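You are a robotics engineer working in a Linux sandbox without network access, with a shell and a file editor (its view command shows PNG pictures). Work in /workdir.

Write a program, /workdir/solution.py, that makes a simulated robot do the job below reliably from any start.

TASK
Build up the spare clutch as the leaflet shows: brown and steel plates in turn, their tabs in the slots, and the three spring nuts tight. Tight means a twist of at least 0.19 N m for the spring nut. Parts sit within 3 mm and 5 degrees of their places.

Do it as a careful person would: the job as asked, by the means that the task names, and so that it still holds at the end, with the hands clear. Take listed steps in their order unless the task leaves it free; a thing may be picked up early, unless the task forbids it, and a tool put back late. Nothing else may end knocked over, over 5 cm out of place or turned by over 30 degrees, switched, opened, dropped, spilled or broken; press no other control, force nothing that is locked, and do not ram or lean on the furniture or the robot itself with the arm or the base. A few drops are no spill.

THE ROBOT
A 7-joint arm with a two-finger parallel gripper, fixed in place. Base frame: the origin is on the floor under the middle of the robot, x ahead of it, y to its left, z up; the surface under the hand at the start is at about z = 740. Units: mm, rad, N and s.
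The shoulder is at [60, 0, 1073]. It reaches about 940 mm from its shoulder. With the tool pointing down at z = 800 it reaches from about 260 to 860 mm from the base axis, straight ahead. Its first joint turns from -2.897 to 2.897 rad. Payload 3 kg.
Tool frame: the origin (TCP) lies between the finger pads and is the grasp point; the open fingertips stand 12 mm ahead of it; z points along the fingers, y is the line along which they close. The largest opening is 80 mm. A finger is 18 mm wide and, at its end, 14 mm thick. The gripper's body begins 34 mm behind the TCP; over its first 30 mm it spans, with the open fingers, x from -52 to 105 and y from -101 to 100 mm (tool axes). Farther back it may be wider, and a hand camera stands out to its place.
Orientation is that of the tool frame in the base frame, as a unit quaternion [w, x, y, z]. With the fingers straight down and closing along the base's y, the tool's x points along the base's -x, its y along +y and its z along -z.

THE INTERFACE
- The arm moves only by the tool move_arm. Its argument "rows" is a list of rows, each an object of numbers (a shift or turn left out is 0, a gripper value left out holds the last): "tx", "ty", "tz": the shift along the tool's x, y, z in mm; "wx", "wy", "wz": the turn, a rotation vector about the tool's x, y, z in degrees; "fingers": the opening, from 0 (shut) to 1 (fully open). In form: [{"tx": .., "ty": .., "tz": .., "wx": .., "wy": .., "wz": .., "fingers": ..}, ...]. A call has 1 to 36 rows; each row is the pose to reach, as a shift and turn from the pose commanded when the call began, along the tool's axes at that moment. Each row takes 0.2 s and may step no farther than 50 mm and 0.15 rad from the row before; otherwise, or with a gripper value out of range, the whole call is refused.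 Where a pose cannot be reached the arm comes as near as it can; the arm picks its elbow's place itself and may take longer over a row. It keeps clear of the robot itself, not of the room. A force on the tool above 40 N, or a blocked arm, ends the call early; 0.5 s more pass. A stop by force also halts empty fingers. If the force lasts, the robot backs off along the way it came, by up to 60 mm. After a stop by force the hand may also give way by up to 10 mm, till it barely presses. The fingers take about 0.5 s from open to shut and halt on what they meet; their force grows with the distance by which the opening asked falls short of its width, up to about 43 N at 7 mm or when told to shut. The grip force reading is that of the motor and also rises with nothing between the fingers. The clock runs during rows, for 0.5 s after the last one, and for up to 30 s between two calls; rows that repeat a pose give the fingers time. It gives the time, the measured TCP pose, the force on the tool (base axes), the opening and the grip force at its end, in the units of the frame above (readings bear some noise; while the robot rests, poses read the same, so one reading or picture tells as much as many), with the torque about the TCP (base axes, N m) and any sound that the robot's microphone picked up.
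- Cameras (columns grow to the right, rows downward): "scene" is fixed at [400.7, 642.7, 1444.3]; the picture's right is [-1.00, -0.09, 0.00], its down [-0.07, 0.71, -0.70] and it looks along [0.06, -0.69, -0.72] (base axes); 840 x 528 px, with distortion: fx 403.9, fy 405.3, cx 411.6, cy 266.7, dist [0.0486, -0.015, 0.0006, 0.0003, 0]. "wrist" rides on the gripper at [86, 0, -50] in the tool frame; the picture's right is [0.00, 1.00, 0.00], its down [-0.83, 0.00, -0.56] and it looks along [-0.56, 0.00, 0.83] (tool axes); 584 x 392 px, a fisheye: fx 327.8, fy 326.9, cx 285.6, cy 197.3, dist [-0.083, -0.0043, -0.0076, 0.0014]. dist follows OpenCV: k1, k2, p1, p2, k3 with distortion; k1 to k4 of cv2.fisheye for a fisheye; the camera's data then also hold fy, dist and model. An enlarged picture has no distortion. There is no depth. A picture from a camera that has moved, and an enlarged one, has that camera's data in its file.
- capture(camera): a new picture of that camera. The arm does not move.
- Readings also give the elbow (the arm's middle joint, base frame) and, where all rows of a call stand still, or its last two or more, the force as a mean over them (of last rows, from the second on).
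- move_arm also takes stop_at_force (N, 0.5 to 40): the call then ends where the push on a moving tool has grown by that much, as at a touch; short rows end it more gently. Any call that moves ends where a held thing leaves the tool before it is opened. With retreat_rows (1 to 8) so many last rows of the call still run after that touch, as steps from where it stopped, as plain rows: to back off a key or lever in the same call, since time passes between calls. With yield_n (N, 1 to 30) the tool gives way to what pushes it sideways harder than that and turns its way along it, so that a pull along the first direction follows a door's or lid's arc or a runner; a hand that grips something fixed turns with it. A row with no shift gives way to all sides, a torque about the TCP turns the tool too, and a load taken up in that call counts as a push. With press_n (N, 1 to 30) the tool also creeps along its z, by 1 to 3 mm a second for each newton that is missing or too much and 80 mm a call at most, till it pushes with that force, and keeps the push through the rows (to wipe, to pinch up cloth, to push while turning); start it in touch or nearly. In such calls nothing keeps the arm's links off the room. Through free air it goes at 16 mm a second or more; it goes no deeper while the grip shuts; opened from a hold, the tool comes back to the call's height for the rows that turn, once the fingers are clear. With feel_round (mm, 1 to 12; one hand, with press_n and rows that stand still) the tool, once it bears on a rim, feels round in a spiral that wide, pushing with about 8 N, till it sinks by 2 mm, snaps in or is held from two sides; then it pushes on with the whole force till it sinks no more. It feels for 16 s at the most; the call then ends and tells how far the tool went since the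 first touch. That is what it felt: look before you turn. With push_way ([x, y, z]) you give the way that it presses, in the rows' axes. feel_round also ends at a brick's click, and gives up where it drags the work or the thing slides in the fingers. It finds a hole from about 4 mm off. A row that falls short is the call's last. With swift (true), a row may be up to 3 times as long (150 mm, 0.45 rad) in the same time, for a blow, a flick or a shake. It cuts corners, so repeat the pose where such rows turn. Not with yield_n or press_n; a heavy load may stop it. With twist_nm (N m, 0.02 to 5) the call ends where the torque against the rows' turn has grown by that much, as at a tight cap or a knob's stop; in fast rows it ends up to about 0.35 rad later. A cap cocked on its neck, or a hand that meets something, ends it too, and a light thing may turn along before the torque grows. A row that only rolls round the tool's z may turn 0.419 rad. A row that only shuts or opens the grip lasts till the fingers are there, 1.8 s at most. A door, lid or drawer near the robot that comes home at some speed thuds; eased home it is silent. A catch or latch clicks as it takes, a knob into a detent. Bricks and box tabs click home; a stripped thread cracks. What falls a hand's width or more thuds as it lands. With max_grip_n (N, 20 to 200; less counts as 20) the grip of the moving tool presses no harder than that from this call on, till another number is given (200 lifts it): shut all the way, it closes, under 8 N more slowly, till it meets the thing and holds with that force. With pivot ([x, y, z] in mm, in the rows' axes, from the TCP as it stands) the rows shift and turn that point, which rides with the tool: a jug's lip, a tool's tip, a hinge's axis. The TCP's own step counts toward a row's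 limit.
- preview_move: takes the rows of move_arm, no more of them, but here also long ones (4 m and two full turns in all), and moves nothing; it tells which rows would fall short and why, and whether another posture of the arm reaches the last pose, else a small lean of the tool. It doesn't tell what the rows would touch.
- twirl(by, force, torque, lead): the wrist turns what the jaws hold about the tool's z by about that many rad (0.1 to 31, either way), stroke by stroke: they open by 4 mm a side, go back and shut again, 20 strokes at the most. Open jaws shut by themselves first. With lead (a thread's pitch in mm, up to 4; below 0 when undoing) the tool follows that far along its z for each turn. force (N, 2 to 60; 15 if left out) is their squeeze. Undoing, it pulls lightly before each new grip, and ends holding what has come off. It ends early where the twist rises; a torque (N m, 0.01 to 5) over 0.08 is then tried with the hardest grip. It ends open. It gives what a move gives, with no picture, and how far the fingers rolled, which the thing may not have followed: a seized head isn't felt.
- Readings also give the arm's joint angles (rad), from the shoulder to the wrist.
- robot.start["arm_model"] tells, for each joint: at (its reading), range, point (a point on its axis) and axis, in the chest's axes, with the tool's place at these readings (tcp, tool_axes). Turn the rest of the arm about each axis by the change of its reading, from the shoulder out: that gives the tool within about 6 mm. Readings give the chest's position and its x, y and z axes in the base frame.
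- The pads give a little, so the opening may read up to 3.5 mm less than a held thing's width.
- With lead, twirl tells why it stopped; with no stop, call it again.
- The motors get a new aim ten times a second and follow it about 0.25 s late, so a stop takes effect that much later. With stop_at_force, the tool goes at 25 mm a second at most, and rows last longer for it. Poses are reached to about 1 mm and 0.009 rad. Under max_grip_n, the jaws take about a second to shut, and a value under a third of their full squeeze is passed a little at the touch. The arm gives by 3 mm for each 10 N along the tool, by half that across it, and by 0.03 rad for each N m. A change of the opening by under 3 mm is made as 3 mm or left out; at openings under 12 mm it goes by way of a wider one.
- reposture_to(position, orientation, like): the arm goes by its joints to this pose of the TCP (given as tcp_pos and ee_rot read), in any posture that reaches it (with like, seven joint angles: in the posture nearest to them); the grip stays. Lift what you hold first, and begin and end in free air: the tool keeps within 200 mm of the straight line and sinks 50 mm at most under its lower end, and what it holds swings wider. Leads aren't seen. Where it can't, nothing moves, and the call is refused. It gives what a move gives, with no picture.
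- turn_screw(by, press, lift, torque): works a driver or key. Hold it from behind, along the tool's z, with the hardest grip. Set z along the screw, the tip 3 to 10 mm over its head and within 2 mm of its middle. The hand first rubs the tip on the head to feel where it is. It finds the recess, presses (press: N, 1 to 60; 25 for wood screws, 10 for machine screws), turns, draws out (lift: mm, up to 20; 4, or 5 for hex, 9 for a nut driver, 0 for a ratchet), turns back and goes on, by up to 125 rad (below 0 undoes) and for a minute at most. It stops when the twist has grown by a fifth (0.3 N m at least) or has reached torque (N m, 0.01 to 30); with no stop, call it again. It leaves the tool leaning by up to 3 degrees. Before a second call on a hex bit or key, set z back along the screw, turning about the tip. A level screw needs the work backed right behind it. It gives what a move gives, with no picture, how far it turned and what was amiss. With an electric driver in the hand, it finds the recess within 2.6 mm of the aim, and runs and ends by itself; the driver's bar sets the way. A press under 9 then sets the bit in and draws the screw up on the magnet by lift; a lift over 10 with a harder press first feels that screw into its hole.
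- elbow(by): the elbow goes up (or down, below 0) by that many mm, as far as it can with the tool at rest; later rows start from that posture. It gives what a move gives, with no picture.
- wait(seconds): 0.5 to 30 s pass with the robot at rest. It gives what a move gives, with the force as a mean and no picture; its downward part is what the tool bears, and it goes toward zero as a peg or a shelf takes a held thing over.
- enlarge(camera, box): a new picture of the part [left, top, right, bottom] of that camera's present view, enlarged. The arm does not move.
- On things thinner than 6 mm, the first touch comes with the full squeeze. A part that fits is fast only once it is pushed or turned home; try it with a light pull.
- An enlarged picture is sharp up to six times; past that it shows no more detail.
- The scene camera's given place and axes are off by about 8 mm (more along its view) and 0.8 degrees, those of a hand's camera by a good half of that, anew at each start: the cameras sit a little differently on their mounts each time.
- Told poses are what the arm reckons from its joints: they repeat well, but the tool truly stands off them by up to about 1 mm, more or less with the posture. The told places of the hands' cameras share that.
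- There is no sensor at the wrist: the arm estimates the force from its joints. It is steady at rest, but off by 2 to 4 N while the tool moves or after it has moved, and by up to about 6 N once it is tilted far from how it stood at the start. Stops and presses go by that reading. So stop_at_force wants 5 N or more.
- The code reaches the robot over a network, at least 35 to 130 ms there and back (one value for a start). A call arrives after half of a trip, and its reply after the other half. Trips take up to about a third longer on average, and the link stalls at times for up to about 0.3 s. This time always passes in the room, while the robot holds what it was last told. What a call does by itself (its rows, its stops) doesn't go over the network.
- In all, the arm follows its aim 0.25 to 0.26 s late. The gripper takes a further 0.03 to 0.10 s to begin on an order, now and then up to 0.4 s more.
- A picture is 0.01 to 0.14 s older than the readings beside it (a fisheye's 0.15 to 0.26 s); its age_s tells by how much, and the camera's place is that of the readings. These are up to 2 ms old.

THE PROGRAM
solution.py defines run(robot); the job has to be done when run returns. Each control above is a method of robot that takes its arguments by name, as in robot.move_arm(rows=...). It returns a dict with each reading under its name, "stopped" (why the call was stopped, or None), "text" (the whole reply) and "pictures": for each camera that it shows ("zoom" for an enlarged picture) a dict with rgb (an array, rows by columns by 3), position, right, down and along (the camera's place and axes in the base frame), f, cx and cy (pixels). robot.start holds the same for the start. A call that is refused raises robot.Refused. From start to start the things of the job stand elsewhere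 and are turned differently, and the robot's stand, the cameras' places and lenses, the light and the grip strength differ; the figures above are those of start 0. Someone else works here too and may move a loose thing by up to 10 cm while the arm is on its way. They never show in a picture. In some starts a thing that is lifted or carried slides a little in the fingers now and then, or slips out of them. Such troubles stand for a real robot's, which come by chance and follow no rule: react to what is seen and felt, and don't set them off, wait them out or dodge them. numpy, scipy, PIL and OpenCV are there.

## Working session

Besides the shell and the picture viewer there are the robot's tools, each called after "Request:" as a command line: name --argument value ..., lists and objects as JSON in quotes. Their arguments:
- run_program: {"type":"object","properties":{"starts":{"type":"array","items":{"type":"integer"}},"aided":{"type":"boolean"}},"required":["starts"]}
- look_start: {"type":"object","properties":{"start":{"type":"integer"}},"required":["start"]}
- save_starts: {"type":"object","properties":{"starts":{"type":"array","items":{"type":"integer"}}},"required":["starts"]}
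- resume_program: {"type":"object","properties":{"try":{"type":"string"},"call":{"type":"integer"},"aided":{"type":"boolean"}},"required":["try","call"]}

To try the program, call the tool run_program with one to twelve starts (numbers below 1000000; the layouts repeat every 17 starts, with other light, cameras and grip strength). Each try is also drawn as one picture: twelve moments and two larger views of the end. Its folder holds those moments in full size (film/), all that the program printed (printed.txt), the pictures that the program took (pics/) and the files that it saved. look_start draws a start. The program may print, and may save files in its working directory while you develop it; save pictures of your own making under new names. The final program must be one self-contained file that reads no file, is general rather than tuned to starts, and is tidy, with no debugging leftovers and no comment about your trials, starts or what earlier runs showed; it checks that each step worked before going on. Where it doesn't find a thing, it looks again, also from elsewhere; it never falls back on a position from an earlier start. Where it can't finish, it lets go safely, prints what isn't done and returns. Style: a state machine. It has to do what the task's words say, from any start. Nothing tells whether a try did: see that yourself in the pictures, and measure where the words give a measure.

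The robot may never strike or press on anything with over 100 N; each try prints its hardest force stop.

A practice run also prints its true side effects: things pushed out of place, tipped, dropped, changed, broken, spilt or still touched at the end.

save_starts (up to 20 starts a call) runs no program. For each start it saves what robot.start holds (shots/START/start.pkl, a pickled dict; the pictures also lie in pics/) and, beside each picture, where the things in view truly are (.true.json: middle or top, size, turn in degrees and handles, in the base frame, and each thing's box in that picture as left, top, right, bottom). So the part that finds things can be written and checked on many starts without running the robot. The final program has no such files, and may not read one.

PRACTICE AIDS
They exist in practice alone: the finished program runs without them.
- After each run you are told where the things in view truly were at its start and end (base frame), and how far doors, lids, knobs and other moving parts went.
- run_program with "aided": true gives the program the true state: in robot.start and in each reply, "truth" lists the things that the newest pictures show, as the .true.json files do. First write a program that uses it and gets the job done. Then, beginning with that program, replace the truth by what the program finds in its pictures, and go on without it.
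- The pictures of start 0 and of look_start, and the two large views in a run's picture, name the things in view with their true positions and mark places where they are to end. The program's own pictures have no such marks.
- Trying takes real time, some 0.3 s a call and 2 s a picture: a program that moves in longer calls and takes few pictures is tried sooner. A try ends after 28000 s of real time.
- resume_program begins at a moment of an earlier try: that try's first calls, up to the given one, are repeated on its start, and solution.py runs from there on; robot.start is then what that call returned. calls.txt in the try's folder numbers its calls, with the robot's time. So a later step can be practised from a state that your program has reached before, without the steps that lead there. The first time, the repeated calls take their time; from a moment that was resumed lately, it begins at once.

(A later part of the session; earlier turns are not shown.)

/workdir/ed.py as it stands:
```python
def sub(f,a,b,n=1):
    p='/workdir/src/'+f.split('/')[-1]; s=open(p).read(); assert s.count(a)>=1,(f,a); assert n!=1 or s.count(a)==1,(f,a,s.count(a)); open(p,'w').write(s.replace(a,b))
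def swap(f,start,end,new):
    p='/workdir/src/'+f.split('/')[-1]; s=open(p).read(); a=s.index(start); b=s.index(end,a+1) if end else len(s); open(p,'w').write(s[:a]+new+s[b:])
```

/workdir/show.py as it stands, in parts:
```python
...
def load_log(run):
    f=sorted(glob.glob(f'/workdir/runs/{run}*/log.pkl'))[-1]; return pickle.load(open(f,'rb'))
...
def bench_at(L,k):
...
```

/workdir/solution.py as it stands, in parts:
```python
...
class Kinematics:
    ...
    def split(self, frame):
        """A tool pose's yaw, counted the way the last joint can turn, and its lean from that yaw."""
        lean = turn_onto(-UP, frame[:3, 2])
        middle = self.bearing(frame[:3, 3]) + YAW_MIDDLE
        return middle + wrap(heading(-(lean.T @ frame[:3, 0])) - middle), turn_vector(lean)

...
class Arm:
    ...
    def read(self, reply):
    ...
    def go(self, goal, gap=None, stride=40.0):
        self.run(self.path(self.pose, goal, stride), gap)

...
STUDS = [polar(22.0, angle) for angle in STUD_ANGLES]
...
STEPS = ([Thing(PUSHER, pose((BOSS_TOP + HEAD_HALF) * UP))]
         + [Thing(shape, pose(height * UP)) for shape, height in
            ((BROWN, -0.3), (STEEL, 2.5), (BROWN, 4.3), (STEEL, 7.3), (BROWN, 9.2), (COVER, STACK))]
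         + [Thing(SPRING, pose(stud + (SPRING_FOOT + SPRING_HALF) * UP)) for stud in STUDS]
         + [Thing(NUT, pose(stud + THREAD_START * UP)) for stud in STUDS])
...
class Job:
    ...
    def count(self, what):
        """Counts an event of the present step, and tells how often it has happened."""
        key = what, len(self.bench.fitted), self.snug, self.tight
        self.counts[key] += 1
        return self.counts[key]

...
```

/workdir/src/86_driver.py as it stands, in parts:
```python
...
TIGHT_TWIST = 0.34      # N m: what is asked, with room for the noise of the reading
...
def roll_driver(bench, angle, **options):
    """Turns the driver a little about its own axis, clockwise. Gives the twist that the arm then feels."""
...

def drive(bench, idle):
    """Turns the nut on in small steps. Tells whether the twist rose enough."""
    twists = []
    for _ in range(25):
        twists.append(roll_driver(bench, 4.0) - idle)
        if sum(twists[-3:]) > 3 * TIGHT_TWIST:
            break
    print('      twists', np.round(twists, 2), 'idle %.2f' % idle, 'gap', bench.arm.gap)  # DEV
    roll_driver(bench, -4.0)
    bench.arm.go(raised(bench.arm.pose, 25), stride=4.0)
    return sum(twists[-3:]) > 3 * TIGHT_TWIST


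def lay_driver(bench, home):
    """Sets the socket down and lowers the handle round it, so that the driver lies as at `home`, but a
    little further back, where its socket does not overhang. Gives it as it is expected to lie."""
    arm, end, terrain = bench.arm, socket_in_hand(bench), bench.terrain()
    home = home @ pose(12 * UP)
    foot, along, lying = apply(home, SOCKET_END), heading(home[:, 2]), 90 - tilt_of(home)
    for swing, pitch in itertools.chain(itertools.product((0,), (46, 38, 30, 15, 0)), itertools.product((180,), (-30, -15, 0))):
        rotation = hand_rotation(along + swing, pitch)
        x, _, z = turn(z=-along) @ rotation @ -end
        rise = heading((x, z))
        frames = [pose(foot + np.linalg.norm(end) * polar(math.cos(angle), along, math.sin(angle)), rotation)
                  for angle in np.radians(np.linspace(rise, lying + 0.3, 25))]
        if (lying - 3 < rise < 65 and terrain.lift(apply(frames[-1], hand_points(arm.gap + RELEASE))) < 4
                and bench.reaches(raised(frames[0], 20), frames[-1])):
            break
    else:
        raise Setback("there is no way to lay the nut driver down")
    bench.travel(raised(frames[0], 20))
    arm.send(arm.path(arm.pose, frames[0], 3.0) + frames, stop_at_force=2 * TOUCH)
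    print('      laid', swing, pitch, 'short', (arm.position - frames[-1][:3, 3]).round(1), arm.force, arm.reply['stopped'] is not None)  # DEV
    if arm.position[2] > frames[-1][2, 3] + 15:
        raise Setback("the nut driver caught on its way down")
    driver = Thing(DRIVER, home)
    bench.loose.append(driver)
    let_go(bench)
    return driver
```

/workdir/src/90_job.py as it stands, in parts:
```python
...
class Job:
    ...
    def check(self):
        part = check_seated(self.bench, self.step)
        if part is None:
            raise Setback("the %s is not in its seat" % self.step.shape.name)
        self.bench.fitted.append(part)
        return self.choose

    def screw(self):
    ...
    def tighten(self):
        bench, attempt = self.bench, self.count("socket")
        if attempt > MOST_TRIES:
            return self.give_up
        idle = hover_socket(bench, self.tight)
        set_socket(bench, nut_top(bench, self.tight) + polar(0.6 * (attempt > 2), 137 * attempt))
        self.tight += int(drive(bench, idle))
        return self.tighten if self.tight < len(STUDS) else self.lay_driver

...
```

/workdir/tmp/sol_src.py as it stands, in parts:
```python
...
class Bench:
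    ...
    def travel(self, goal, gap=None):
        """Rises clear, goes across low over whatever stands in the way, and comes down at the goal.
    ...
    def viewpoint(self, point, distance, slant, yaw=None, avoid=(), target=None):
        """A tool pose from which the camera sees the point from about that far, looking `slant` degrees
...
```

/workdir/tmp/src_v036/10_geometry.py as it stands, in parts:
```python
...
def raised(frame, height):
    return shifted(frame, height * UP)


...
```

```bash
cd /workdir; cat src/45_calib.py src/50_layout.py src/52_parts.py src/57_find.py src/65_setup.py
```

```text
def meeting_point(rays):
    """The point nearest to some lines of sight, each from an eye through a point; if they run alike,
    near the first of these points."""
    matrix, vector = 0.002 * np.eye(3), 0.002 * rays[0][1]
    for eye, point in rays:
        across = np.eye(3) - np.outer(unit(point - eye), unit(point - eye))
        matrix, vector = matrix + across, vector + across @ point
    return np.linalg.solve(matrix, vector)


def locate(shape, views, frames, reach, cell, slack, tries=3, cover=None):
    """Searches the first view from these poses, and fits the best few finds to all views. Gives the
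    best pose and its quality."""
    fits = []
    for _, frame in search(shape, views[0], frames, reach, cell, tries):
        rays = [(view.eye, search(shape, view, [frame], 6 * cell if view is views[0] else 10, cell)[0][1][:3, 3])
                for view in views]
        fits.append(refine(shape, views, pose(meeting_point(rays), frame[:3, :3]), slack, cover=cover))
    return max(fits, key=lambda pair: pair[1])


def calibrate(sightings, fingers, mount):
    """The camera's pose on the tool and the basket's pose in the room. `fingers` is the tool's pose as
    the camera saw it, `sightings` are pairs of a tool pose and the basket's pose as the camera saw it
    from there. Also gives each sighting's misfit."""
    first = sightings[0][0] @ mount @ sightings[0][1]
    marks = np.array([polar(50.0, angle, 15.0) for angle in (0, 90, 180, 270)])
    tips = np.array([(5.0, 49.0, -2.0), (5.0, -49.0, -2.0)])

    def unpack(values):
        return (mount @ pose(values[:3], turn(*values[3:6])),
                pose(first[:3, 3] + values[6:9], turn(z=heading(first[:, 0]) + values[9])))

    def misfits(values):
        camera, basket = unpack(values)
        return np.array([apply(tool @ camera @ seen, marks) - apply(basket, marks) for tool, seen in sightings])

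    def residuals(values):
        misfit = misfits(values)
        offsets = misfit.mean(axis=1, keepdims=True)
        return np.r_[offsets.ravel() / 0.35, (misfit - offsets).ravel() / 0.25, values[:3] / 6.0, values[3:6] / 0.6,
                     (apply(unpack(values)[0] @ fingers, tips) - tips).ravel() / 0.1]

    values = optimize.least_squares(residuals, np.zeros(10), loss="soft_l1").x
    return (*unpack(values), np.linalg.norm(misfits(values), axis=-1).mean(axis=1))


# ----------------------------------------------------------------------------------------------
# Finding the table and the large things on it
# ----------------------------------------------------------------------------------------------

TABLE_GUESS = 740.0


class Table:
    """The table top's frame (x pointing away from the robot) and its half depth and half length."""

    def __init__(self, frame, half):
        self.frame, self.half, self.height = frame, half, frame[2, 3]

    def inset(self, points):
        """How far within the table's edges these points lie."""
        return (self.half - np.abs(apply(inverse(self.frame), points)[..., :2])).min(axis=-1)


def disc(radius):
    return np.uint8(np.hypot(*np.mgrid[-radius:radius + 1, -radius:radius + 1]) < radius + 0.3)


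def ring_mean(image, inner, outer):
    """For each cell, the image's mean over the ring between these radii (in cells) round it."""
    radius = np.hypot(*np.mgrid[-int(outer):int(outer) + 1, -int(outer):int(outer) + 1])
    ring = ((radius >= inner) & (radius <= outer)).astype(np.float32)
    return cv2.filter2D(image.astype(np.float32), -1, ring / ring.sum(), borderType=cv2.BORDER_CONSTANT)


def spot_basket(view):
    """Where the picture shows a blue base amid table and boards, and how well (0 to 1)."""
    grid = Grid((450, 150, TABLE_GUESS + BASKET_FLOOR + BASE_TOP), 750, 5.0)
    colours, shown = view.colours(grid)
    blue = likeness(colours, BLUE, 0.15) * shown
    ground = np.maximum(likeness(colours, GREEN), likeness(colours, WOOD)) * shown
    scores = ring_mean(blue, 12, 18) * ring_mean(ground, 22, 28) * (1 - ring_mean(ground, 0, 16)) ** 2
    row, column = np.unravel_index(scores.argmax(), scores.shape)
    return float(scores.max()), grid.point(column, row) - BASE_TOP * UP


def mosaic(views, grid):
    """The colours on a plane, each cell from the camera nearest to it, and which cells were seen."""
    colours, nearest = np.zeros((grid.count, grid.count, 2)), np.full((grid.count, grid.count), np.inf)
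    for view in views:
        seen, shown = view.colours(grid)
        distance = np.where(shown, np.linalg.norm(grid.points() - view.eye, axis=-1), np.inf)
        colours[distance < nearest] = seen[distance < nearest]
        nearest = np.minimum(nearest, distance)
    return colours, np.isfinite(nearest)


def find_table(views, centre):
    """The smallest rectangle round the green that is seen at the height of this point."""
    grid = Grid(centre, 850, 4.0)
    colours, seen = mosaic(views, grid)
    green = cv2.morphologyEx(np.uint8(seen & (likeness(colours, GREEN) > 0.4)), cv2.MORPH_OPEN, np.ones((7, 7)))
    rows, columns = np.nonzero(green)
    if len(rows) < 5000:
        raise Setback("the table is not to be seen")
    points = grid.point(columns, rows)
    yaw = min(np.arange(-45, 45, 0.5) + heading(centre), key=lambda a: np.ptp(points @ turn(z=a), axis=0)[:2].prod())
    local = points @ turn(z=yaw)
    middle = turn(z=yaw) @ (local.min(axis=0) + local.max(axis=0)) / 2
    return Table(pose(middle, turn(z=yaw)), np.ptp(local, axis=0)[:2] / 2)


def nearest_view(views, point):
    return min(views, key=lambda view: flat_distance(view.eye, point) + 1e3 * (not view.shows(point)))


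def find_boards(views, table):
    """The poses and the qualities of the fit of the plate board and of the spring board."""
    grid = Grid(table.frame[:3, 3] + BOARD_THICKNESS * UP, 750, 5.0)
    colours, seen = mosaic(views, grid)
    wood = np.float32(seen * (likeness(colours, WOOD, 0.2) - 2 * likeness(colours, GREEN)))
    cells = Grid((0, 0, 0), 1.5 * BOARD_HALF, grid.cell).points()
    yaws = np.arange(0, 90, 3.0)
    scores = np.array([cv2.filter2D(wood, -1, np.float32(np.abs(cells @ turn(z=yaw)).max(axis=-1) < BOARD_HALF),
                                    borderType=cv2.BORDER_CONSTANT) for yaw in yaws])
    fits = []
    for _ in range(2):
        index, row, column = np.unravel_index(scores.argmax(), scores.shape)
        centre = grid.point(column, row)
        scores[:, np.linalg.norm(grid.points() - centre, axis=-1) < 1.9 * BOARD_HALF] = -np.inf
        view = nearest_view(views, centre)
        frames = [pose(centre, turn(z=yaws[index] + quarter + step))
                  for quarter in (0, 90, 180, 270) for step in (-3, -2, -1, 0, 1, 2, 3)]
        fits.append([locate(shape, [view], frames, 20, 1.5, (4, 4, 0.5, 0.1, 0.1, 2), 2)
                     for shape in (PLATE_BOARD, SPRING_BOARD)])
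    return max(((fits[0][0], fits[1][1]), (fits[1][0], fits[0][1])), key=lambda pair: pair[0][1] + pair[1][1])


def find_leaflet(view, table):
    """The pose of the leaflet, which stands facing the robot in the back half of the table."""
    frames = [table.frame @ pose((130, 0, 0), turn(z=yaw)) for yaw in np.arange(-15, 15.1, 1.5)]
    rough = search(LEAFLET, view, frames, 200, 3.0)[0][1]
    frames = [rough @ pose(rotation=turn(z=yaw)) for yaw in np.arange(-4, 4.1, 1.0)]
    return locate(LEAFLET, [view], frames, 40, 1.5, (5, 5, 0.5, 0.1, 0.1, 2), 2)


# ----------------------------------------------------------------------------------------------
# Finding the loose things
# ----------------------------------------------------------------------------------------------

class Looks:
    """How a kind of thing shows from above: its colour and the spread of that, the radii between
    which it has that colour, the tilts at which it may lie, and the turns about its axis that differ."""

    def __init__(self, colour, spread, radii, tilts, spins):
        self.colour, self.spread, self.radii, self.tilts, self.spins = colour, spread, radii, tilts, spins


LEAST_QUALITY = 0.42
METAL = (0.0, -0.02), (0.11, 0.14)
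LOOKS = {
    DRIVER: Looks((0.2, -0.95), (0.14, 0.3), (0, 12), (87.6, 72, 100, 112), (0,)),
    COVER: Looks(*METAL, (0, 50), (0, 15), range(0, 120, 5)),
    BROWN: Looks((0.45, -0.47), (0.07, 0.12), (39, 50), (0, 15), range(0, 60, 3)),
    STEEL: Looks(*METAL, (39, 50), (0,), range(0, 60, 3)),
    PUSHER: Looks((0.23, -0.9), (0.13, 0.25), (0, 7), (0, 46, 90, 135, 180), (0,)),
    SPRING: Looks((1.15, -0.1), (0.4, 0.22), (0, 7), (0, 30, 60, 90), (0,)),
    NUT: Looks(*METAL, (0, 7), (0, 35, 70, 105, 140, 180), range(0, 60, 12))}


def is_small(shape):
    return shape.radius < 20


def resting_poses(shape, ground, tilt, step=None, spins=None):
    """The poses in which the shape may lie at this tilt on this point of the ground."""
    lean = turn(y=tilt)
    height = -(shape.edges[:, :3] @ lean[2]).min()
    yaws = (0,) if tilt % 180 == 0 else range(0, 360, step or (3 if shape is DRIVER else 20 if is_small(shape) else 60))
    return [pose(ground + height * UP, turn(z=yaw) @ lean @ turn(z=spin - yaw))
            for yaw in yaws for spin in spins or LOOKS[shape].spins]


def flipped(frame):
    return frame @ pose(rotation=turn(x=180))


def right_colour(shape, frame, views, cover=None):
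    """Tells whether a pusher is of brass, and as the plates' rims are much alike, whether a plate is brown
    if, and only if, it should be."""
    if shape is PUSHER:
        looks, middle = LOOKS[PUSHER], frame[:3, 3]
        brass = [likeness(view.colours_at(0.25 * middle + 0.75 * points), looks.colour, 1.5 * np.array(looks.spread))
                 for view in views for points in visible_edges(shape, frame, view, cover)[:1] if len(points)]
        return bool(brass) and np.concatenate(brass).mean() > 0.35
    if shape not in (BROWN, STEEL, COVER):
        return True
    face = Shape("face", [arc(radius, 3.5, 60) for radius in (41, 45, 49)])
    brown = [likeness(view.colours_at(points), LOOKS[BROWN].colour, (0.12, 0.2)) > 0.3
             for view in views for points in visible_edges(face, frame, view, cover)[:1] if len(points)]
    if VERBOSE and brown: print('      brown', shape.name, np.concatenate(brown).mean().round(2))  # DEV
    return bool(brown) and (np.concatenate(brown).mean() > 0.4) == (shape is BROWN)


def best_fit(shape, views, fits, cover=None):
    """Of these pairs of a pose and its quality, the one that accounts for most edges."""
    def merit(fit):
        return (fit[1] - 0.4) * sum(len(visible_edges(shape, fit[0], view, cover)[0]) for view in views)

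    fits = [(frame, quality * right_colour(shape, frame, views, cover)) for frame, quality in fits]
    frame, quality = max(fits, key=merit)
    if shape is PUSHER:
        frame, quality = max((frame, quality), refine(shape, views, flipped(frame), (1, 1, 1, 3, 3, 3), cover=cover), key=merit)
    return flipped(frame) if shape is SPRING and tilt_of(frame) > 90 else frame, quality


def identify(shape, views, ground, reach, cover=None, likely=None):
    """Finds how the shape lies near this point of the ground. Gives the pose and its quality."""
    cell = 0.4 if is_small(shape) else 1.0
    slack = (4, 4, 4, 15, 15, 15)
    guesses = [resting_poses(shape, ground, tilt) for tilt in LOOKS[shape].tilts] + [[likely]] * (likely is not None)
    return best_fit(shape, views, [locate(shape, views, frames, reach, cell, slack, 2, cover) for frames in guesses], cover)


def colour_spots(shape, view, grid, free):
    """Where the free cells of the grid have the shape's colour: pairs of a score (0 to 1) and a point."""
    looks = LOOKS[shape]
    colours, shown = view.colours(grid)
    match = likeness(colours, looks.colour, looks.spread) * shown * free
    inner, outer = np.array(looks.radii) / grid.cell
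    scores = ring_mean(match, inner, outer) - ring_mean(match, 1.2 * outer + 4, 1.2 * outer + 8)
    if inner > 0:
        scores -= 0.7 * ring_mean(match, 0, 0.8 * inner)
    rows, columns = np.nonzero((scores > 0.15) & (scores == ndimage.maximum_filter(scores, int(2 * outer))))
    return list(zip(scores[rows, columns], grid.point(columns, rows)))


def find_loose(views, table, fixed, wanted, masked):
    """Looks for as many things of each shape as are wanted, the large ones first. `fixed` are the
    things known to stand on the table; in front of the `masked` ones it does not look."""
    grids = [Grid(view.middle(table.height + 17), 200, 1.5) for view in views]
    free, found = [table.inset(grid.points()) > 8 for grid in grids], []

    def mask(things):
        for thing in things:
            points = thing.skin()
            for view, grid, cells in zip(views, grids, free):
                cells &= ~view.covered(grid, points, 3.0)

    mask(masked)
    for shape in (shape for shape in LOOKS if wanted[shape] > 0):
        terrain = terrain_of(table, *fixed, *found)
        spots = [(score, point, index) for index, view in enumerate(views)
                 for score, point in colour_spots(shape, view, grids[index], free[index])
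                 if terrain.height(point, 4) < table.height + 60]
        fits, tried = [], []
        for score, point, index in sorted(spots, key=lambda spot: -spot[0]):
            seen = [views[index].onto_plane(thing.position, point[2]) for _, _, thing in fits]
            if any(flat_distance(point, other) < 0.4 * shape.radius + 7 for other in seen + tried):
                continue
            if len(tried) > 3 or len(fits) >= wanted[shape] and score < 0.7 * fits[wanted[shape] - 1][0]:
                break
            ground = np.r_[point[:2], terrain.height(point + polar(LOOKS[shape].radii[0], 45))]
            others = sorted((view for view in views if view is not views[index] and view.shows(point, 25)),
                            key=lambda view: flat_distance(view.eye, point))
            frame, quality = identify(shape, [views[index]] + others[:2], ground, DRIVER_HALF if shape is DRIVER else 12,
                                      terrain.buries)
            thing = Thing(shape, frame)
            if VERBOSE: print('   spot', shape.name, round(score, 2), point.round(), len(others), 'q', round(quality, 2), frame[:3, 3].round(1), round(tilt_of(frame)), round(terrain.lift(thing.skin(7), 1), 1))  # DEV
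            if quality < LEAST_QUALITY or abs(terrain.lift(thing.skin(7), 1)) > 20:
                tried.append(point)
            elif all(np.linalg.norm(thing.position - other.position) > 10 for _, _, other in fits):
                fits.append((score, quality, thing))
        things = [thing for _, _, thing in sorted(fits, key=lambda fit: -fit[0] - 2 * fit[1])[:wanted[shape]]]
        mask(things)
        found += things
    return found


def find_in_basket(shape, views, built, terrain, phantoms):
    """Looks for a part that lies in, on or against the things that are built up, the basket first."""
    small, cover = is_small(shape), within(built)
    reach, cell, step, tilts = (80, 0.5, 16, LOOKS[shape].tilts) if small else (110, 1.0, 6, (0, 12, 24, 38, 52))
    fits = []
    for view, height in itertools.product(views[:2], range(round(BASE_TOP), 42, step)):
        ground = built[0].position + height * UP
        frames = [frame for tilt in tilts for frame in resting_poses(shape, ground, tilt, 30, None if small else (0,))]
        for _, frame in search(shape, view, frames, reach, cell, 2, built + phantoms):
            frames = [frame @ pose(rotation=turn(z=spin)) for spin in LOOKS[shape].spins]
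            frame, quality = locate(shape, sorted(views, key=lambda other: other is not view), frames, 3, cell,
                                    (4, 4, 4, 10, 10, 10), 1, cover)
            skin = Thing(shape, frame).skin(7)
            taken = any(thing.shape is shape and math.dist(thing.position, frame[:3, 3]) < 2.5 for thing in built + phantoms)
            if VERBOSE: print('   rummage', height, round(quality, 2), frame[:3, 3].round(1), round(tilt_of(frame)), cover(skin).mean().round(2), round(terrain.lift(skin, 1), 1), taken)  # DEV
            if cover(skin).mean() < 0.2 and terrain.lift(skin, 1) > -4 and not taken:
                fits.append((frame, quality))
    frame, quality = best_fit(shape, views, fits, cover) if fits else (None, 0.0)
    if fits: debug('rummage', views, [(shape, frame)], quality, cover)  # DEV
    return Thing(shape, frame) if quality > LEAST_QUALITY else None


def first_sight(bench):
    """Roughly where the basket stands: from the first pictures, else from new ones with the hand turned."""
    robot, arm, eye = bench.robot, bench.arm, bench.eye
    scene, wrist = (robot.start["pictures"][camera] for camera in ("scene", "wrist"))
    views = [View(scene, camera_pose(scene)), eye.view_of(wrist)]
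    for swing in (0, 60, -60, 120, None):
        for view in views:
            view.balance()
        score, centre = max((spot_basket(view) for view in views), key=lambda pair: pair[0])
        if score > 0.12:
            return centre
        if swing is not None:
            arm.go(pose(arm.position, hand_rotation(bench.bearing(arm.position) + swing)))
            scene = robot.capture(camera="scene")["pictures"]["scene"]
            views = [View(scene, camera_pose(scene)), eye.whole()]
    raise Setback("the basket is not to be seen")


def sight_fingers(bench):
    """The tool's pose as the camera sees it, and the quality of that fit."""
    arm = bench.arm
    view = bench.eye.zoom(apply(arm.pose, (0, 0, 2)), 72.0)
    from_above = pose(rotation=turn_onto(arm.position - view.eye, -UP))
    view.camera, view.tool = from_above @ view.camera, None
    frames = [raised(from_above @ arm.pose, height) for height in sorted(range(-26, 27), key=abs)]
    frame, quality = locate(fingers_shape(arm.gap), [view], frames, 20, 0.4, (3, 3, 3, 0.5, 0.5, 0.5), 6)
    return inverse(view.camera) @ frame, quality


def calibrate_eye(bench, centre):
    """Finds the basket and the camera's true place on the hand, from several sides of the basket."""
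    arm, eye = bench.arm, bench.eye
    bearing = bench.bearing(centre)
    arm.go(raised(arm.pose, max(0.0, 1000 - arm.position[2])), gap=FULL_GAP)
    for swing in (0, 40, -40):
        arm.go(eye.aimed_at(centre + 10 * UP, 300, bearing + swing, 5, 8))
        fingers, quality = sight_fingers(bench)
        if quality > 0.7:
            break
    else:
        raise Setback("the fingers are not to be made out")
    eye.mount = pose(-eye.mount[:3, :3] @ fingers[:3, 3], eye.mount[:3, :3])
    view = eye.whole()
    view.balance()
    eye.cast = view.cast
    score, centre = spot_basket(view)
    if score < 0.08:
        raise Setback("the basket is not where it seemed to be")
    aim, sightings = centre + 10 * UP, []
    frames = [pose(centre, turn(z=yaw)) for yaw in range(0, 360, 3)]
    for swing, pitch in ((0, 5), (-80, 15), (0, -15), (80, 15), (40, 0), (-40, 0), (-60, 10), (60, 10)):
        goal = eye.aimed_at(aim, 210, bearing + swing, pitch, 8)
        if not bench.reaches(goal):
            continue
        arm.go(goal)
        view = eye.zoom(aim, 95)
        frame, quality = locate(BASKET, [view], frames, 30, 1.0, (5, 5, 5, 1, 1, 3), 4)
        if quality > 0.55:
            frames = [pose(frame[:3, 3], turn(z=heading(frame[:, 0])))]
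            sightings.append((arm.pose, inverse(view.camera) @ frame))
        if len(sightings) == 4:
            mount, frame, misfits = calibrate(sightings, fingers, eye.mount)
            print('calib', mount[:3, 3], turn_vector(inverse(eye.mount) @ mount), frame[:3, 3], heading(frame[:, 0]), misfits)  # DEV
            if misfits.max() < 1.0:
                eye.mount, bench.basket = mount, Thing(BASKET, frame)
                return
            del sightings[misfits.argmax()]
    raise Setback("the basket is not to be made out")


def map_bench(bench):
    """Finds the table, the boards and the leaflet from high above."""
    arm, eye, basket = bench.arm, bench.eye, bench.basket.position
    floor = basket - BASKET_FLOOR * UP
    bearing, reach = bench.bearing(basket), flat_distance(basket, arm.kinematics.shoulder)
    views = []
    for swing in (0, 27, -27):
        place = polar(0.8 * reach, bearing + swing, floor[2] + 320) + arm.kinematics.shoulder * (1, 1, 0)
        arm.go(pose(place, hand_rotation(bearing + 0.5 * swing, 0 if swing == 0 else 12)))
        views.append(eye.whole())
    bench.table = find_table(views, floor)
    (plates, plates_quality), (springs, springs_quality) = find_boards(views, bench.table)
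    leaflet, leaflet_quality = find_leaflet(views[0], bench.table)
    print('map', bench.table.half, plates[:3, 3], plates_quality, springs[:3, 3], springs_quality, leaflet[:3, 3], leaflet_quality)  # DEV
    if min(plates_quality, springs_quality, leaflet_quality) < 0.5:
        raise Setback("the boards or the leaflet are not to be made out")
    bench.plate_board, bench.spring_board = Thing(PLATE_BOARD, plates), Thing(SPRING_BOARD, springs)
    bench.leaflet = Thing(LEAFLET, leaflet)


def lattice(bench, centre, offsets):
    """Points round a centre, row by row to and fro."""
    return [centre + bench.table.frame[:3, :3] @ (x, y, 0)
            for index, x in enumerate(offsets) for y in offsets[::1 if index % 2 else -1]]


def look_over(bench, points):
    """Pictures from above of the table round these points, or as near them as the hand can come."""
    views = []
    for point in points:
        for inward in (0, 50, 100):
            aim = point + inward * unit((bench.arm.kinematics.shoulder - point) * (1, 1, 0))
            aim[2] = min(bench.terrain().height(aim), bench.table.height + 60)
            try:
                frame = bench.viewpoint(aim, 270, 5)
            except Setback:
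                continue
            bench.travel(frame, FULL_GAP)
            views.append(bench.eye.zoom(aim, 125 + inward / 2))
            break
    return views


def missing(bench):
    """How many things of each shape are not known to be anywhere."""
    known = bench.loose + bench.fitted + [bench.held] * (bench.held is not None)
    return collections.Counter([DRIVER] + [step.shape for step in STEPS]) - collections.Counter(t.shape for t in known)


def take_stock(bench, views, phantoms=()):
    """Adds to the loose things those missing ones that the pictures show, but for known phantoms."""
    masked = [bench.leaflet, *bench.loose, *phantoms] + [bench.basket] * (len(bench.fitted) < len(STEPS))
    bench.loose += find_loose(views, bench.table, bench.things(), missing(bench), masked)
    print('   stock', ' '.join('%s(%d,%d,%d/%d)' % (t.shape.name[:4], *t.position, tilt_of(t.frame)) for t in bench.loose))  # DEV


def find_basket_again(bench):
    """Finds the basket from high above after it has been moved."""
    arm, eye, old = bench.arm, bench.eye, bench.basket.frame
    arm.go(raised(arm.pose, max(0.0, old[2, 3] + 150 - arm.position[2])))
    bench.travel(bench.viewpoint(old[:3, 3], 340, 10))
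    score, centre = spot_basket(eye.whole())
    if score < 0.08:
        raise BasketLost("the basket is not to be seen")
    bench.put_basket(pose(np.r_[centre[:2], old[2, 3]], old[:3, :3]))
    views = []
    for _ in range(2):
        views.append(bench.look(bench.basket.position + 15 * UP, 100, 240, 20, avoid=[view.eye for view in views]))
    frames = [bench.basket.frame @ pose(rotation=turn(z=yaw)) for yaw in range(-60, 61, 3)]
    frame, quality = locate(BASKET, views, frames, 30, 1.0, (5, 5, 1, 0.1, 0.1, 3), 4, within(bench.fitted))
    if quality < 0.45:
        raise BasketLost("the basket is not to be made out")
    bench.put_basket(pose(frame[:3, 3], turn(z=heading(frame[:, 0]))))
```

```bash
cd /workdir; cat src/30_shapes.py | sed -n '1,249p;300,366p'; ls src; grep -rn "BOSS_RADIUS\|THREAD_START" src
```

```text
# ----------------------------------------------------------------------------------------------
# The shapes of the things, as the edges that a camera sees of them
# ----------------------------------------------------------------------------------------------

SKIN_STEP = 0.65


def arc(radius, z, count, centre=(0, 0), first=0.0, last=360.0):
    """Edge samples: rows of a point and the edge's direction there."""
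    a = np.radians(first + (last - first) * (np.arange(count) + 0.5) / count)
    return np.c_[centre[0] + radius * np.cos(a), centre[1] + radius * np.sin(a), np.full(count, z),
                 -np.sin(a), np.cos(a), np.zeros(count)]


def line(start, end, count):
    start, end = np.array(start, float), np.array(end, float)
    share = (np.arange(count)[:, None] + 0.5) / count
    return np.c_[start + share * (end - start), np.tile(unit(end - start), (count, 1))]


def repeated(edges, times):
    edges = np.vstack(edges)
    rotations = [turn(z=360.0 * k / times) for k in range(times)]
    return np.vstack([np.c_[edges[:, :3] @ r.T, edges[:, 3:] @ r.T] for r in rotations])


def rectangle(x, y, half_x, half_y, z, spacing):
    corners = [(x - half_x, y - half_y, z), (x + half_x, y - half_y, z),
               (x + half_x, y + half_y, z), (x - half_x, y + half_y, z)]
    return np.vstack([line(a, b, max(1, round(math.dist(a, b) / spacing)))
                      for a, b in zip(corners, corners[1:] + corners[:1])])


def cylindrical(points):
    """Radius, angle from the nearest multiple of 60 degrees, and height."""
    x, y, z = np.moveaxis(points, -1, 0)
    return np.hypot(x, y), np.abs(wrap(np.degrees(np.arctan2(y, x)), 60.0)), z


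def slab(x, y, half_x, half_y, height, slope=0.0):
    """Points that cover a rectangle, level or rising along x."""
    u, v = np.mgrid[-half_x:half_x + 0.1:SKIN_STEP, -half_y:half_y + 0.1:SKIN_STEP].reshape(2, -1)
    return np.c_[x + u, y + v, height + slope * u]


class Shape:
    """Sharp edges, upright tubes (x, y, radius, bottom, top) whose outline depends on the viewer,
    a test for points within the body, by which hidden edges are left out, and further top faces."""

    def __init__(self, name, edges, inside=None, tubes=(), tops=(), depth=70.0):
        self.name, self.edges, self.inside, self.tubes, self.tops = name, np.vstack(edges), inside, tubes, tops
        self.radius = np.linalg.norm(self.edges[:, :3], axis=1).max()
        self.steps = np.r_[np.arange(0.8, 6.0, 0.6), np.arange(6.0, depth, 1.5)]

    def skin(self):
        """Points all over the surface."""
        points = list(self.tops)
        if self.inside is not None:
            span = min(self.radius + 1, 68.0)
            across = np.arange(-span, span, SKIN_STEP, dtype=np.float32)
            heights = np.arange(max(self.edges[:, 2].min(), -10) - 2.45, self.edges[:, 2].max() + 2, SKIN_STEP,
                                dtype=np.float32)
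            cells = np.stack(np.meshgrid(across, across, heights), axis=-1)
            solid = self.inside(cells)
            points.append(cells[solid & ~ndimage.binary_erosion(solid)])
        return np.vstack(points)

    def bounds(self):
        return self.skin.min(axis=0) - SKIN_STEP, self.skin.max(axis=0) + SKIN_STEP

    def tones(self, view):
        """The image in which to look for the edges."""
        return view.tones

    def outlines(self, eye):
        edges = [self.edges]
        for x, y, radius, bottom, top in self.tubes:
            towards = eye - (x, y, 0)
            side = math.degrees(math.acos(min(1.0, radius / max(math.hypot(*towards[:2]), 1e-6))))
            for angle in (heading(towards) - side, heading(towards) + side):
                foot = polar(radius, angle) + (x, y, 0)
                edges.append(line(foot + bottom * UP, foot + top * UP, 8))
        return np.vstack(edges)

    def seen_from(self, eye):
        edges = self.outlines(eye)
        if self.inside is None:
            return edges
        rays = edges[:, None, :3] + unit(eye - edges[:, :3])[:, None] * self.steps[:, None]
        return edges[~self.inside(rays).any(axis=1)]


class Coil(Shape):
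    """A spring, whose `edges` are the middle lines of its end turns. Only its red outline counts."""

    def tones(self, view):
        return view.redness

    def seen_from(self, eye):
        edges = self.outlines(eye)
        turns, sides = edges[:len(self.edges)], edges[len(self.edges):]
        across = unit(np.cross(turns[:, 3:], eye - turns[:, :3]))
        across *= np.sign((across[:, :2] * turns[:, :2]).sum(axis=1, keepdims=True))
        outer = across[:, 2] * turns[:, 2] > 0
        return np.vstack([sides, np.c_[turns[:, :3] + WIRE_RADIUS * across, turns[:, 3:]][outer]])


class Turned(Shape):
    """A body that is round about its z axis: pairs of a height and its radius there, and the heights
    at which an edge or a change of colour runs round it."""

    def __init__(self, name, profile, rings):
        self.heights, self.radii = np.array(profile, float).T
        super().__init__(name, [arc(self.radius_at(z), z, 32) for z in rings], self.holds, depth=120.0)
        self.radius = np.abs(self.heights).max()

    def radius_at(self, z):
        return np.interp(z, self.heights, self.radii, 0.0, 0.0)

    def holds(self, points):
        return np.hypot(points[..., 0], points[..., 1]) < self.radius_at(points[..., 2]) - 0.15

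    def meridian(self, spacing):
        """Samples of the profile: rows of a height and a radius, and the direction in which it runs."""
        return np.vstack([line((z0, r0, 0), (z1, r1, 0), math.ceil(math.hypot(z1 - z0, r1 - r0) / spacing))
                          for (z0, r0), (z1, r1) in itertools.pairwise(zip(self.heights, self.radii))])[:, [0, 1, 3, 4]]

    def skin(self):
        return np.vstack([arc(radius, z, math.ceil(2 * math.pi * radius / SKIN_STEP))[:, :3]
                          for z, radius, _, _ in self.meridian(SKIN_STEP)])

    def outlines(self, eye):
        z, radius, rise, spread = self.meridian(2.5).T
        cosine = (radius + spread / rise * (eye[2] - z)) / math.hypot(*eye[:2])
        edges = [self.edges]
        for side in (-1, 1):
            angle = math.radians(heading(eye)) + side * np.arccos(np.clip(cosine, -1, 1))
            x, y = np.cos(angle), np.sin(angle)
            edges.append(np.c_[radius * x, radius * y, z, spread * x, spread * y, rise][abs(cosine) < 0.9])
        return np.vstack(edges)


# The basket's frame: on its axis, on its floor; slots at multiples of 60 degrees from x, label at +y.
BASKET_FLOOR = 44.0                                     # above the table
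BASE_TOP, BASE_HALF = -33.0, 80.0
WALL = (52.9, 57.5, 19.0, 7.5)                          # inner radius, outer radius, height, half a slot
HUB = (31.5, 36.5, 12.0, 7.1)
BOSS_TOP, BOSS_RADIUS = 6.0, 10.6
STUD_ANGLES = (30.0, 150.0, 270.0)
STUDS = [polar(22.0, angle) for angle in STUD_ANGLES]
STUD_SHOULDER, STUD_TOP = 30.5, 46.0
CHAMFER = 1.3


def crown_edges(inner, outer, height, slot):
    rim = height - CHAMFER
    edges = [arc(radius, z, 12, first=end, last=60 - end) for radius, z, end in (
        (inner, rim, slot), (outer, rim, slot), (inner, 0, slot),
        (inner + CHAMFER, height, slot + 2), (outer - CHAMFER, height, slot + 2))]
    for angle in (slot, 60 - slot):
        edges += [line(polar(inner, angle, 0), polar(inner, angle, rim), 5),
                  line(polar(outer, angle, 0), polar(outer, angle, rim), 5),
                  line(polar(inner, angle, rim), polar(outer, angle, rim), 4),
                  line(polar(inner, angle, 0), polar(outer, angle, 0), 2)]
    return repeated(edges, 6)


def inside_basket(points):
    r, angle, z = cylindrical(points)
    inside = (z < -0.1) & (z > -22) & (r < np.where(z < -8, 67.0, 57.4))
    for inner, outer, height, slot in (WALL, HUB):
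        depth = np.minimum(np.minimum(r - inner, outer - r), np.radians(angle - slot) * r)
        inside |= (depth > 0.1) & (z > -1) & (z < height - 0.1) & (z < height - CHAMFER + depth - 0.1)
    inside |= (z > -1) & (z < BOSS_TOP - 0.1) & (r > 4.2) & (r < 9.1)
    for x, y, _ in STUDS:
        thickness = np.where(z < STUD_SHOULDER, 3.8, 2.8)
        inside |= (z > -1) & (z < STUD_TOP - 0.1) & (np.hypot(points[..., 0] - x, points[..., 1] - y) < thickness)
    return inside


BASKET = Shape(
    "basket",
    [crown_edges(*WALL), crown_edges(*HUB), arc(4.2, BOSS_TOP, 16), arc(3.1, BOSS_TOP - 1.1, 16),
     repeated([line(polar(BOSS_RADIUS, 0, z), polar(BOSS_RADIUS, 60, z), 5) for z in (0, BOSS_TOP)], 6),
     repeated([line((BASE_HALF, -68, BASE_TOP), (BASE_HALF, 68, BASE_TOP), 30)], 4)]
    + [arc(radius, z, 14, stud) for stud in STUDS for radius, z in ((2.0, STUD_TOP), (4.0, STUD_SHOULDER), (4.0, 0))],
    inside_basket,
    [(x, y, radius, bottom, top) for x, y, _ in STUDS
     for radius, bottom, top in ((4.0, 1, STUD_SHOULDER - 1), (3.0, STUD_SHOULDER + 3, STUD_TOP - 2))],
    [slab(0, 0, BASE_HALF, BASE_HALF, BASE_TOP)])

# The plates' frames: on the axis, on the underside; tabs at multiples of 60 degrees from x.
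RING_INNER, RING_OUTER = 37.5, 51.8
BROWN_THICKNESS, STEEL_THICKNESS = 3.0, 2.0


def inside_ring(thickness, tab_from, tab_to, half_width):
    def inside(points):
        r, angle, z = cylindrical(points)
        tab = (r > tab_from + 0.2) & (r < tab_to - 0.2) & (r * np.sin(np.radians(angle)) < half_width - 0.2) & (z < 1.95)
        return (tab | (r > RING_INNER + 0.1) & (r < RING_OUTER - 0.1)) & (z > 0.05) & (z < thickness - 0.05)
    return inside


def tab_edges(root, tip, half_width, z):
    return [line((tip, -half_width, z), (tip, half_width, z), 7)] + [
        line((root, y, z), (tip, y, z), 5) for y in (-half_width, half_width)]


BROWN = Shape(
    "brown plate",
    [arc(38.3, BROWN_THICKNESS, 72), arc(RING_INNER, 0.3, 60),
     repeated([arc(RING_OUTER, z, 12, first=8, last=52) for z in (0, BROWN_THICKNESS)], 6),
     repeated(tab_edges(52.3, 57.5, 6.5, 2.2), 6),
     repeated([line((39.5, y, BROWN_THICKNESS), (50.5, y, BROWN_THICKNESS), 4) for y in (-0.77, 0.77)], 18)],
    inside_ring(BROWN_THICKNESS, 51.0, 57.5, 6.5), depth=8.0)

STEEL = Shape(
    "steel plate",
    [arc(RING_OUTER, z, 84) for z in (0, STEEL_THICKNESS)]
    + [repeated([arc(RING_INNER, z, 10, first=7, last=53) for z in (0, STEEL_THICKNESS)]
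                + tab_edges(37.0, 32.45, 3.5, STEEL_THICKNESS), 6)],
    inside_ring(STEEL_THICKNESS, 32.45, 38.0, 3.5), depth=8.0)

# The pressure plate's frame: on the axis, on the underside; its holes lie where the basket's studs do.
COVER_RADIUS, COVER_THICKNESS, KNOB_RADIUS, KNOB_TOP = 51.6, 3.6, 11.5, 20.0


def inside_cover(points):
    r, _, z = cylindrical(points)
    inside = (r < COVER_RADIUS - 0.1) & (z > 0.1) & (z < COVER_THICKNESS - 0.3)
    for x, y, _ in STUDS:
        inside &= np.hypot(points[..., 0] - x, points[..., 1] - y) > 4.6
    return inside | (r < KNOB_RADIUS - 0.2) & (z > 0.1) & (z < KNOB_TOP - 0.2) & (r + z < KNOB_RADIUS + KNOB_TOP - 1.2)


COVER = Shape(
    "pressure plate",
    [arc(COVER_RADIUS, 0, 72), arc(COVER_RADIUS, 3.4, 72), arc(47.8, 4.9, 48), arc(42.1, 4.9, 48),
     arc(KNOB_RADIUS - 1, KNOB_TOP, 24), arc(KNOB_RADIUS, KNOB_TOP - 1, 24), arc(KNOB_RADIUS, COVER_THICKNESS, 24),
     repeated([line((x, 13, 4.9), (x, 41, 4.9), 8) for x in (-1.0, 1.0)], 3)]
    + [arc(4.5, z, 24, stud) for stud in STUDS for z in (0, COVER_THICKNESS)],
    inside_cover, [(0, 0, KNOB_RADIUS, 5, KNOB_TOP - 1)], depth=45.0)

# The small parts' frames: on the axis, z upwards as they are fitted.
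# The pusher's origin is the middle of its head, the spring's its middle, the nut's its underside.


def board_shape(name, fittings):
    edges = [repeated([line((BOARD_HALF, -135, 0), (BOARD_HALF, 135, 0), 60)], 4)]
    edges += [rectangle(*fitting, 5.0) for fitting in fittings]
    return Shape(name, edges, tops=[slab(0, 0, BOARD_HALF, BOARD_HALF, 0)] + [slab(*fitting) for fitting in fittings])


PLATE_BOARD, SPRING_BOARD = board_shape("plate board", PLATE_FITTINGS), board_shape("spring board", SPRING_FITTINGS)

# The leaflet's frame: in the middle of its foot, x pointing backwards.
LEAFLET_SLOPE = 1.9
LEAFLET = Shape(
    "leaflet",
    [line((x, -205, x * LEAFLET_SLOPE), (x, 205, x * LEAFLET_SLOPE), count) for x, count in ((1, 120), (46, 60))]
    + [line((3, y, 3 * LEAFLET_SLOPE), (50, y, 50 * LEAFLET_SLOPE), count)
       for y, count in ((-210, 45), (-101, 15), (0, 15), (101, 15), (210, 45))],
    tops=[slab(68, 0, 70, 212, 70 * LEAFLET_SLOPE, LEAFLET_SLOPE), slab(166, 0, 28, 212, 266)])


# The nut driver's frame: in the middle of its axis, z pointing from the socket to the handle.
DRIVER_HALF, HANDLE_RADIUS, SOCKET_MIDDLE = 115.2, 16.4, -100.0
SOCKET_PROFILE = [(-DRIVER_HALF, 0), (-115.1, 7.0), (-114.6, 7.42), (-93.6, 7.42), (-87.4, 3.4), (-80, 3.4)]
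SOCKET_RINGS = [-114.9, -93.6, -87.4]
DRIVER = Turned(
    "nut driver",
    SOCKET_PROFILE + [(8.2, 3.4), (8.6, 7.5), (10.8, 11.2), (14, 12.6), (17.8, 13.2), (26.8, 12.1), (32.8, 12.2), (53.8, 15.5),
                      (65.8, 16.1), (85.8, HANDLE_RADIUS), (105.8, 16.3), (110, 14.6), (113.5, 10.5), (115, 5), (DRIVER_HALF, 0)],
    SOCKET_RINGS + [32.5, 99.5])
SOCKET = Turned("socket", np.subtract(SOCKET_PROFILE, (SOCKET_MIDDLE, 0)), np.subtract(SOCKET_RINGS, SOCKET_MIDDLE))


class Thing:
    """A shape at a pose."""

    def __init__(self, shape, frame):
        self.shape, self.frame = shape, frame

    @property
    def position(self):
        return self.frame[:3, 3]

    def skin(self, every=1):
        return apply(self.frame, self.shape.skin[::every])


def within(things):
    """A test for points that lie within any of these things."""
    def test(points):
        inside = np.zeros(points.shape[:-1], bool)
        for thing in things:
            local = apply(inverse(thing.frame), points)
            near = ((local > thing.shape.bounds[0]) & (local < thing.shape.bounds[1])).all(axis=-1)
            inside[near] |= thing.shape.inside(local[near])
        return inside
    return test


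def fingers_shape(gap):
    """The edges that the hand's camera sees of the fingertips, in the tool's frame."""
    edges = np.vstack([line((8.5, 2, 10), (8.5, 12, 10), 12), line((9, 9.25, -5), (9, 9.25, 8.5), 16),
                       line((9, 1.5, -5.48), (9, 7.5, -5.48), 8), line((-8.3, 1.5, -5.6), (-8.3, 7, -5.6), 8),
                       line((-7, 8.1, -5.6), (8, 8.1, -5.6), 12), line((9, 14.2, -5), (9, 14.1, 8.5), 16)])
    edges[:, 1] += gap / 2
    return Shape("fingers", [edges, edges * (1, -1, 1, 1, -1, 1)])


10_geometry.py
20_arm.py
30_shapes.py
40_vision.py
45_calib.py
50_layout.py
52_parts.py
55_terrain.py
57_find.py
60_bench.py
65_setup.py
70_plan.py
80_hands.py
85_nuts.py
86_driver.py
90_job.py
95_dev.py
src/70_plan.py:8:THREAD_START, NUT_SEAT = 40.0, SPRING_FOOT + 2 * SPRING_HALF
src/70_plan.py:15:         + [Thing(NUT, pose(stud + THREAD_START * UP)) for stud in STUDS])
src/30_shapes.py:151:BOSS_TOP, BOSS_RADIUS = 6.0, 10.6
src/30_shapes.py:187:     repeated([line(polar(BOSS_RADIUS, 0, z), polar(BOSS_RADIUS, 60, z), 5) for z in (0, BOSS_TOP)], 6),
```

```bash
cd /workdir; cat > t32.py <<'EOF'
from show import *
L=load_log('044_start116'); b,part=bench_at(L,41)
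b.arm.run=lambda frames,gap=None: print(len(frames),[f[:3,3].round().tolist() for f in frames[::3]])
b.travel(b.viewpoint(part.position,200,20,target=part))
EOF
python3 t32.py
```

```text
7 [[631.0, 332.0, 951.0], [589.0, 295.0, 917.0], [564.0, 273.0, 896.0]]
```

```bash
cd /workdir; cat src/57_find.py >> src/52_parts.py; rm src/57_find.py; cat > tmp/e1.py <<'EOF'
from ed import *
BAR='# '+'-'*94+'\n'
def head(f,text):
    p='/workdir/src/'+f; s=open(p).read(); open(p,'w').write(text+s)
head('10_geometry.py','''"""Builds up the spare clutch as its leaflet shows, and tightens the three spring nuts.

The hand's camera finds each thing by fitting a model of its edges to the pictures. A height map of the
bench tells how a part can be gripped and carried. The job itself is the state machine `Job` at the end:
every part is looked at, picked, seen in the fingers, seated and checked; each nut is run down by hand, and
all three are then tightened with the nut driver. A step that fails raises a `Setback`, after which the
hand is cleared, what has gone astray is searched for, and the work is taken up again.
"""

''')
head('65_setup.py',BAR+'# Getting to know the bench and what lies on it\n'+BAR+'\n')
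sub('90_job.py','''        self.bench.fitted.append(part)
''','''        self.bench.fitted.append(part)
        print("Part %d of %d is in its seat: the %s." % (len(self.bench.fitted), len(STEPS), part.shape.name))
''')
sub('90_job.py','''        self.tight += int(drive(bench, idle))
''','''        twist = drive(bench, idle)
        if twist > TIGHT_TWIST:
            self.tight += 1
            print("Nut %d of %d is tight, at %.2f N m." % (self.tight, len(STUDS), twist))
''')
swap('86_driver.py','def drive(bench, idle):','def lay_driver','''def drive(bench, idle):
    """Turns the nut on in small steps till it is tight. Gives the twist, as a mean of the last three steps."""
    twists = [0.0, 0.0]
    for _ in range(25):
        twists.append(roll_driver(bench, 4.0) - idle)
        if np.mean(twists[-3:]) > TIGHT_TWIST:
            break
    print('      twists', np.round(twists, 2), 'idle %.2f' % idle, 'gap', bench.arm.gap)  # DEV
    roll_driver(bench, -4.0)
    bench.arm.go(raised(bench.arm.pose, 25), stride=4.0)
    return np.mean(twists[-3:])


''')
EOF
python3 -c "exec(open('tmp/e1.py').read())"; python3 build.py final; python3 -m pyflakes solution.py 2>&1 | head; grep -n "DEV\|debug\|VERBOSE\|open(\|pickle" solution.py; awk 'length>130' solution.py | wc -l; grep -n -B2 -A2 "^# ----" solution.py | grep -c .; tail -20 solution.py; cat names.py
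```

```text
2627 lines
python3.13: No module named pyflakes
2
111
        lift_off(self.bench, 120)
        print("The clutch is built and its three nuts are tight; the nut driver is back in its place.")

    def give_up(self):
        bench = self.bench
        left = [step.shape.name for step in STEPS[len(bench.fitted):]]
        print("Not done: %d of 3 nuts are tight; still to be fitted: %s.%s" % (
            self.tight, ", ".join(left) or "nothing", "" if self.home is None else " The nut driver may be out of place."))
        with contextlib.suppress(Setback, bench.robot.Refused):
            if holds(bench) and bench.held.shape is DRIVER:
                lay_driver(bench, self.home)
            elif holds(bench):
                park(bench)
        if holds(bench):
            bench.arm.feel(raised(bench.arm.pose, bench.table.height - bench.arm.position[2]), TOUCH, 4.0)
        let_go(bench)


def run(robot):
    Job(robot).run()
"""undefined/unused global names, attribute checks"""
import ast, builtins, symtable, sys, re
f = sys.argv[1] if len(sys.argv)>1 else 'solution.py'
src=open(f).read()
top=symtable.symtable(src,f,'exec')
defined={s.get_name() for s in top.get_symbols() if s.is_assigned() or s.is_imported() or s.is_namespace()}
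used=set()
def walk(t):
    for s in t.get_symbols():
        if s.is_referenced() and (s.is_global() or t is top):
            used.add(s.get_name())
            if s.get_name() not in defined and not hasattr(builtins,s.get_name()):
                print('UNDEFINED',s.get_name(),'in',t.get_name(),t.get_lineno())
        if t is not top and t.get_type()=='function' and s.is_local() and s.is_assigned() and not s.is_referenced() and not s.is_parameter() and s.get_name()!='_':
            # may be used by children
            def inner(c):
                return any((x.get_name()==s.get_name() and x.is_free()) for x in c.get_symbols()) or any(inner(d) for d in c.get_children())
            if not any(inner(c) for c in t.get_children()): print('unused local',s.get_name(),'in',t.get_name(),t.get_lineno())
    for c in t.get_children(): walk(c)
walk(top)
print('unused globals:',sorted(defined-used-{'run'}))
tree=ast.parse(src)
stored=set(); loaded={}
for n in ast.walk(tree):
    if isinstance(n,ast.Attribute):
        if isinstance(n.ctx,ast.Store): stored.add(n.attr)
        else: loaded.setdefault(n.attr,[]).append(n)
    if isinstance(n,ast.ClassDef):
        for b in n.body:
            if isinstance(b,ast.FunctionDef): stored.add(b.name)
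            if isinstance(b,ast.AnnAssign): stored.add(b.target.id)
            if isinstance(b,ast.Assign):
                for t in b.targets:
                    for x in ast.walk(t):
                        if isinstance(x,ast.Name): stored.add(x.id)
import numpy as np
known=set(dir(np.ndarray))|set(dir(list))|set(dir(dict))|set(dir(str))|set(dir(set))|set(dir(float))
mods={'np','cv2','math','itertools','functools','ndimage','optimize','robot','time','dataclasses','Rotation','pickle','spatial'}
for a,ns in loaded.items():
    if a in stored or a in known: continue
    bad=[]
    for n in ns:
        r=n
        while isinstance(r,ast.Attribute): r=r.value
        if isinstance(r,ast.Name) and r.id in mods: continue
        bad.append(n.lineno)
    if bad: print('attr?',a,bad[:4])
print('unused attrs/methods:',sorted(a for a in stored if a not in loaded and not a.startswith('__')))
```

```bash
cd /workdir; python3 names.py; awk 'length>128 {print FILENAME": "FNR": "length}' solution.py; python3 - <<'EOF'
import re
s=open('/workdir/solution.py').read()
print([m.start() for m in re.finditer(r'\n\n\n\n',s)])
import ast
t=ast.parse(s); names=[n.name for n in t.body if isinstance(n,(ast.FunctionDef,ast.ClassDef))]
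print([n for n in set(names) if names.count(n)>1])
print([l for l in s.split('\n') if 'print(' in l])
EOF
cp solution.py tmp/final_a.py
```

```text
unused local directions in search 782
unused local normals in refine 831
unused local camera in misfits 932
unused local basket in misfits 932
unused local wood in find_boards 1016
unused local cells in find_boards 1016
unused local index in find_boards 1016
unused local view in find_boards 1016
unused local frames in find_boards 1016
unused local rough in find_leaflet 1038
unused local height in resting_poses 1074
unused local looks in right_colour 1087
unused local middle in right_colour 1087
unused local face in right_colour 1087
unused local cell in identify 1115
unused local slack in identify 1115
unused local cells in mask 1142
unused local ground in find_in_basket 1177
unused local move in put_basket 1329
unused local terrain in travel 1338
unused local cruise in travel 1338
unused local bottom in grip_places 1600
unused local top in grip_places 1600
unused local across in grip_places 1600
unused local radius in grip_places 1600
unused local cost in grips_of 1627
unused local drop in plan_laying 1692
unused local board in parking_spots 1740
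unused local pad in find_in_fingers 1899
unused local cover in sight_nut 2078
unused local hold in roll_driver 2254
unused local foot in lay_driver 2323
unused local y in widen_search 2437
unused globals: ['BOSS_RADIUS', 'THREAD_START', '_']
attr? x [942]
attr? vertices [1237]
attr? as_rotvec [42]
attr? query [1805]
attr? Refused [244, 2615, 2386]
attr? as_matrix [628, 183, 128]
attr? enlarge [888]
attr? Counter [1527, 1527, 2368]
attr? suppress [2041, 2615]
attr? move_arm [231, 201, 236]
attr? as_quat [240]
attr? reposture_to [242]
attr? capture [880]
unused attrs/methods: ['force']
solution.py: 578: 130
solution.py: 1375: 129
solution.py: 1765: 135
solution.py: 1785: 129
solution.py: 1786: 134
solution.py: 2190: 130
[]
[]
['                print("Setback: %s." % setback)', '        print("Part %d of %d is in its seat: the %s." % (len(self.bench.fitted), len(STEPS), part.shape.name))', '            print("Nut %d of %d is tight, at %.2f N m." % (self.tight, len(STUDS), twist))', '        print("The clutch is built and its three nuts are tight; the nut driver is back in its place.")', '        print("Not done: %d of 3 nuts are tight; still to be fitted: %s.%s" % (']
```

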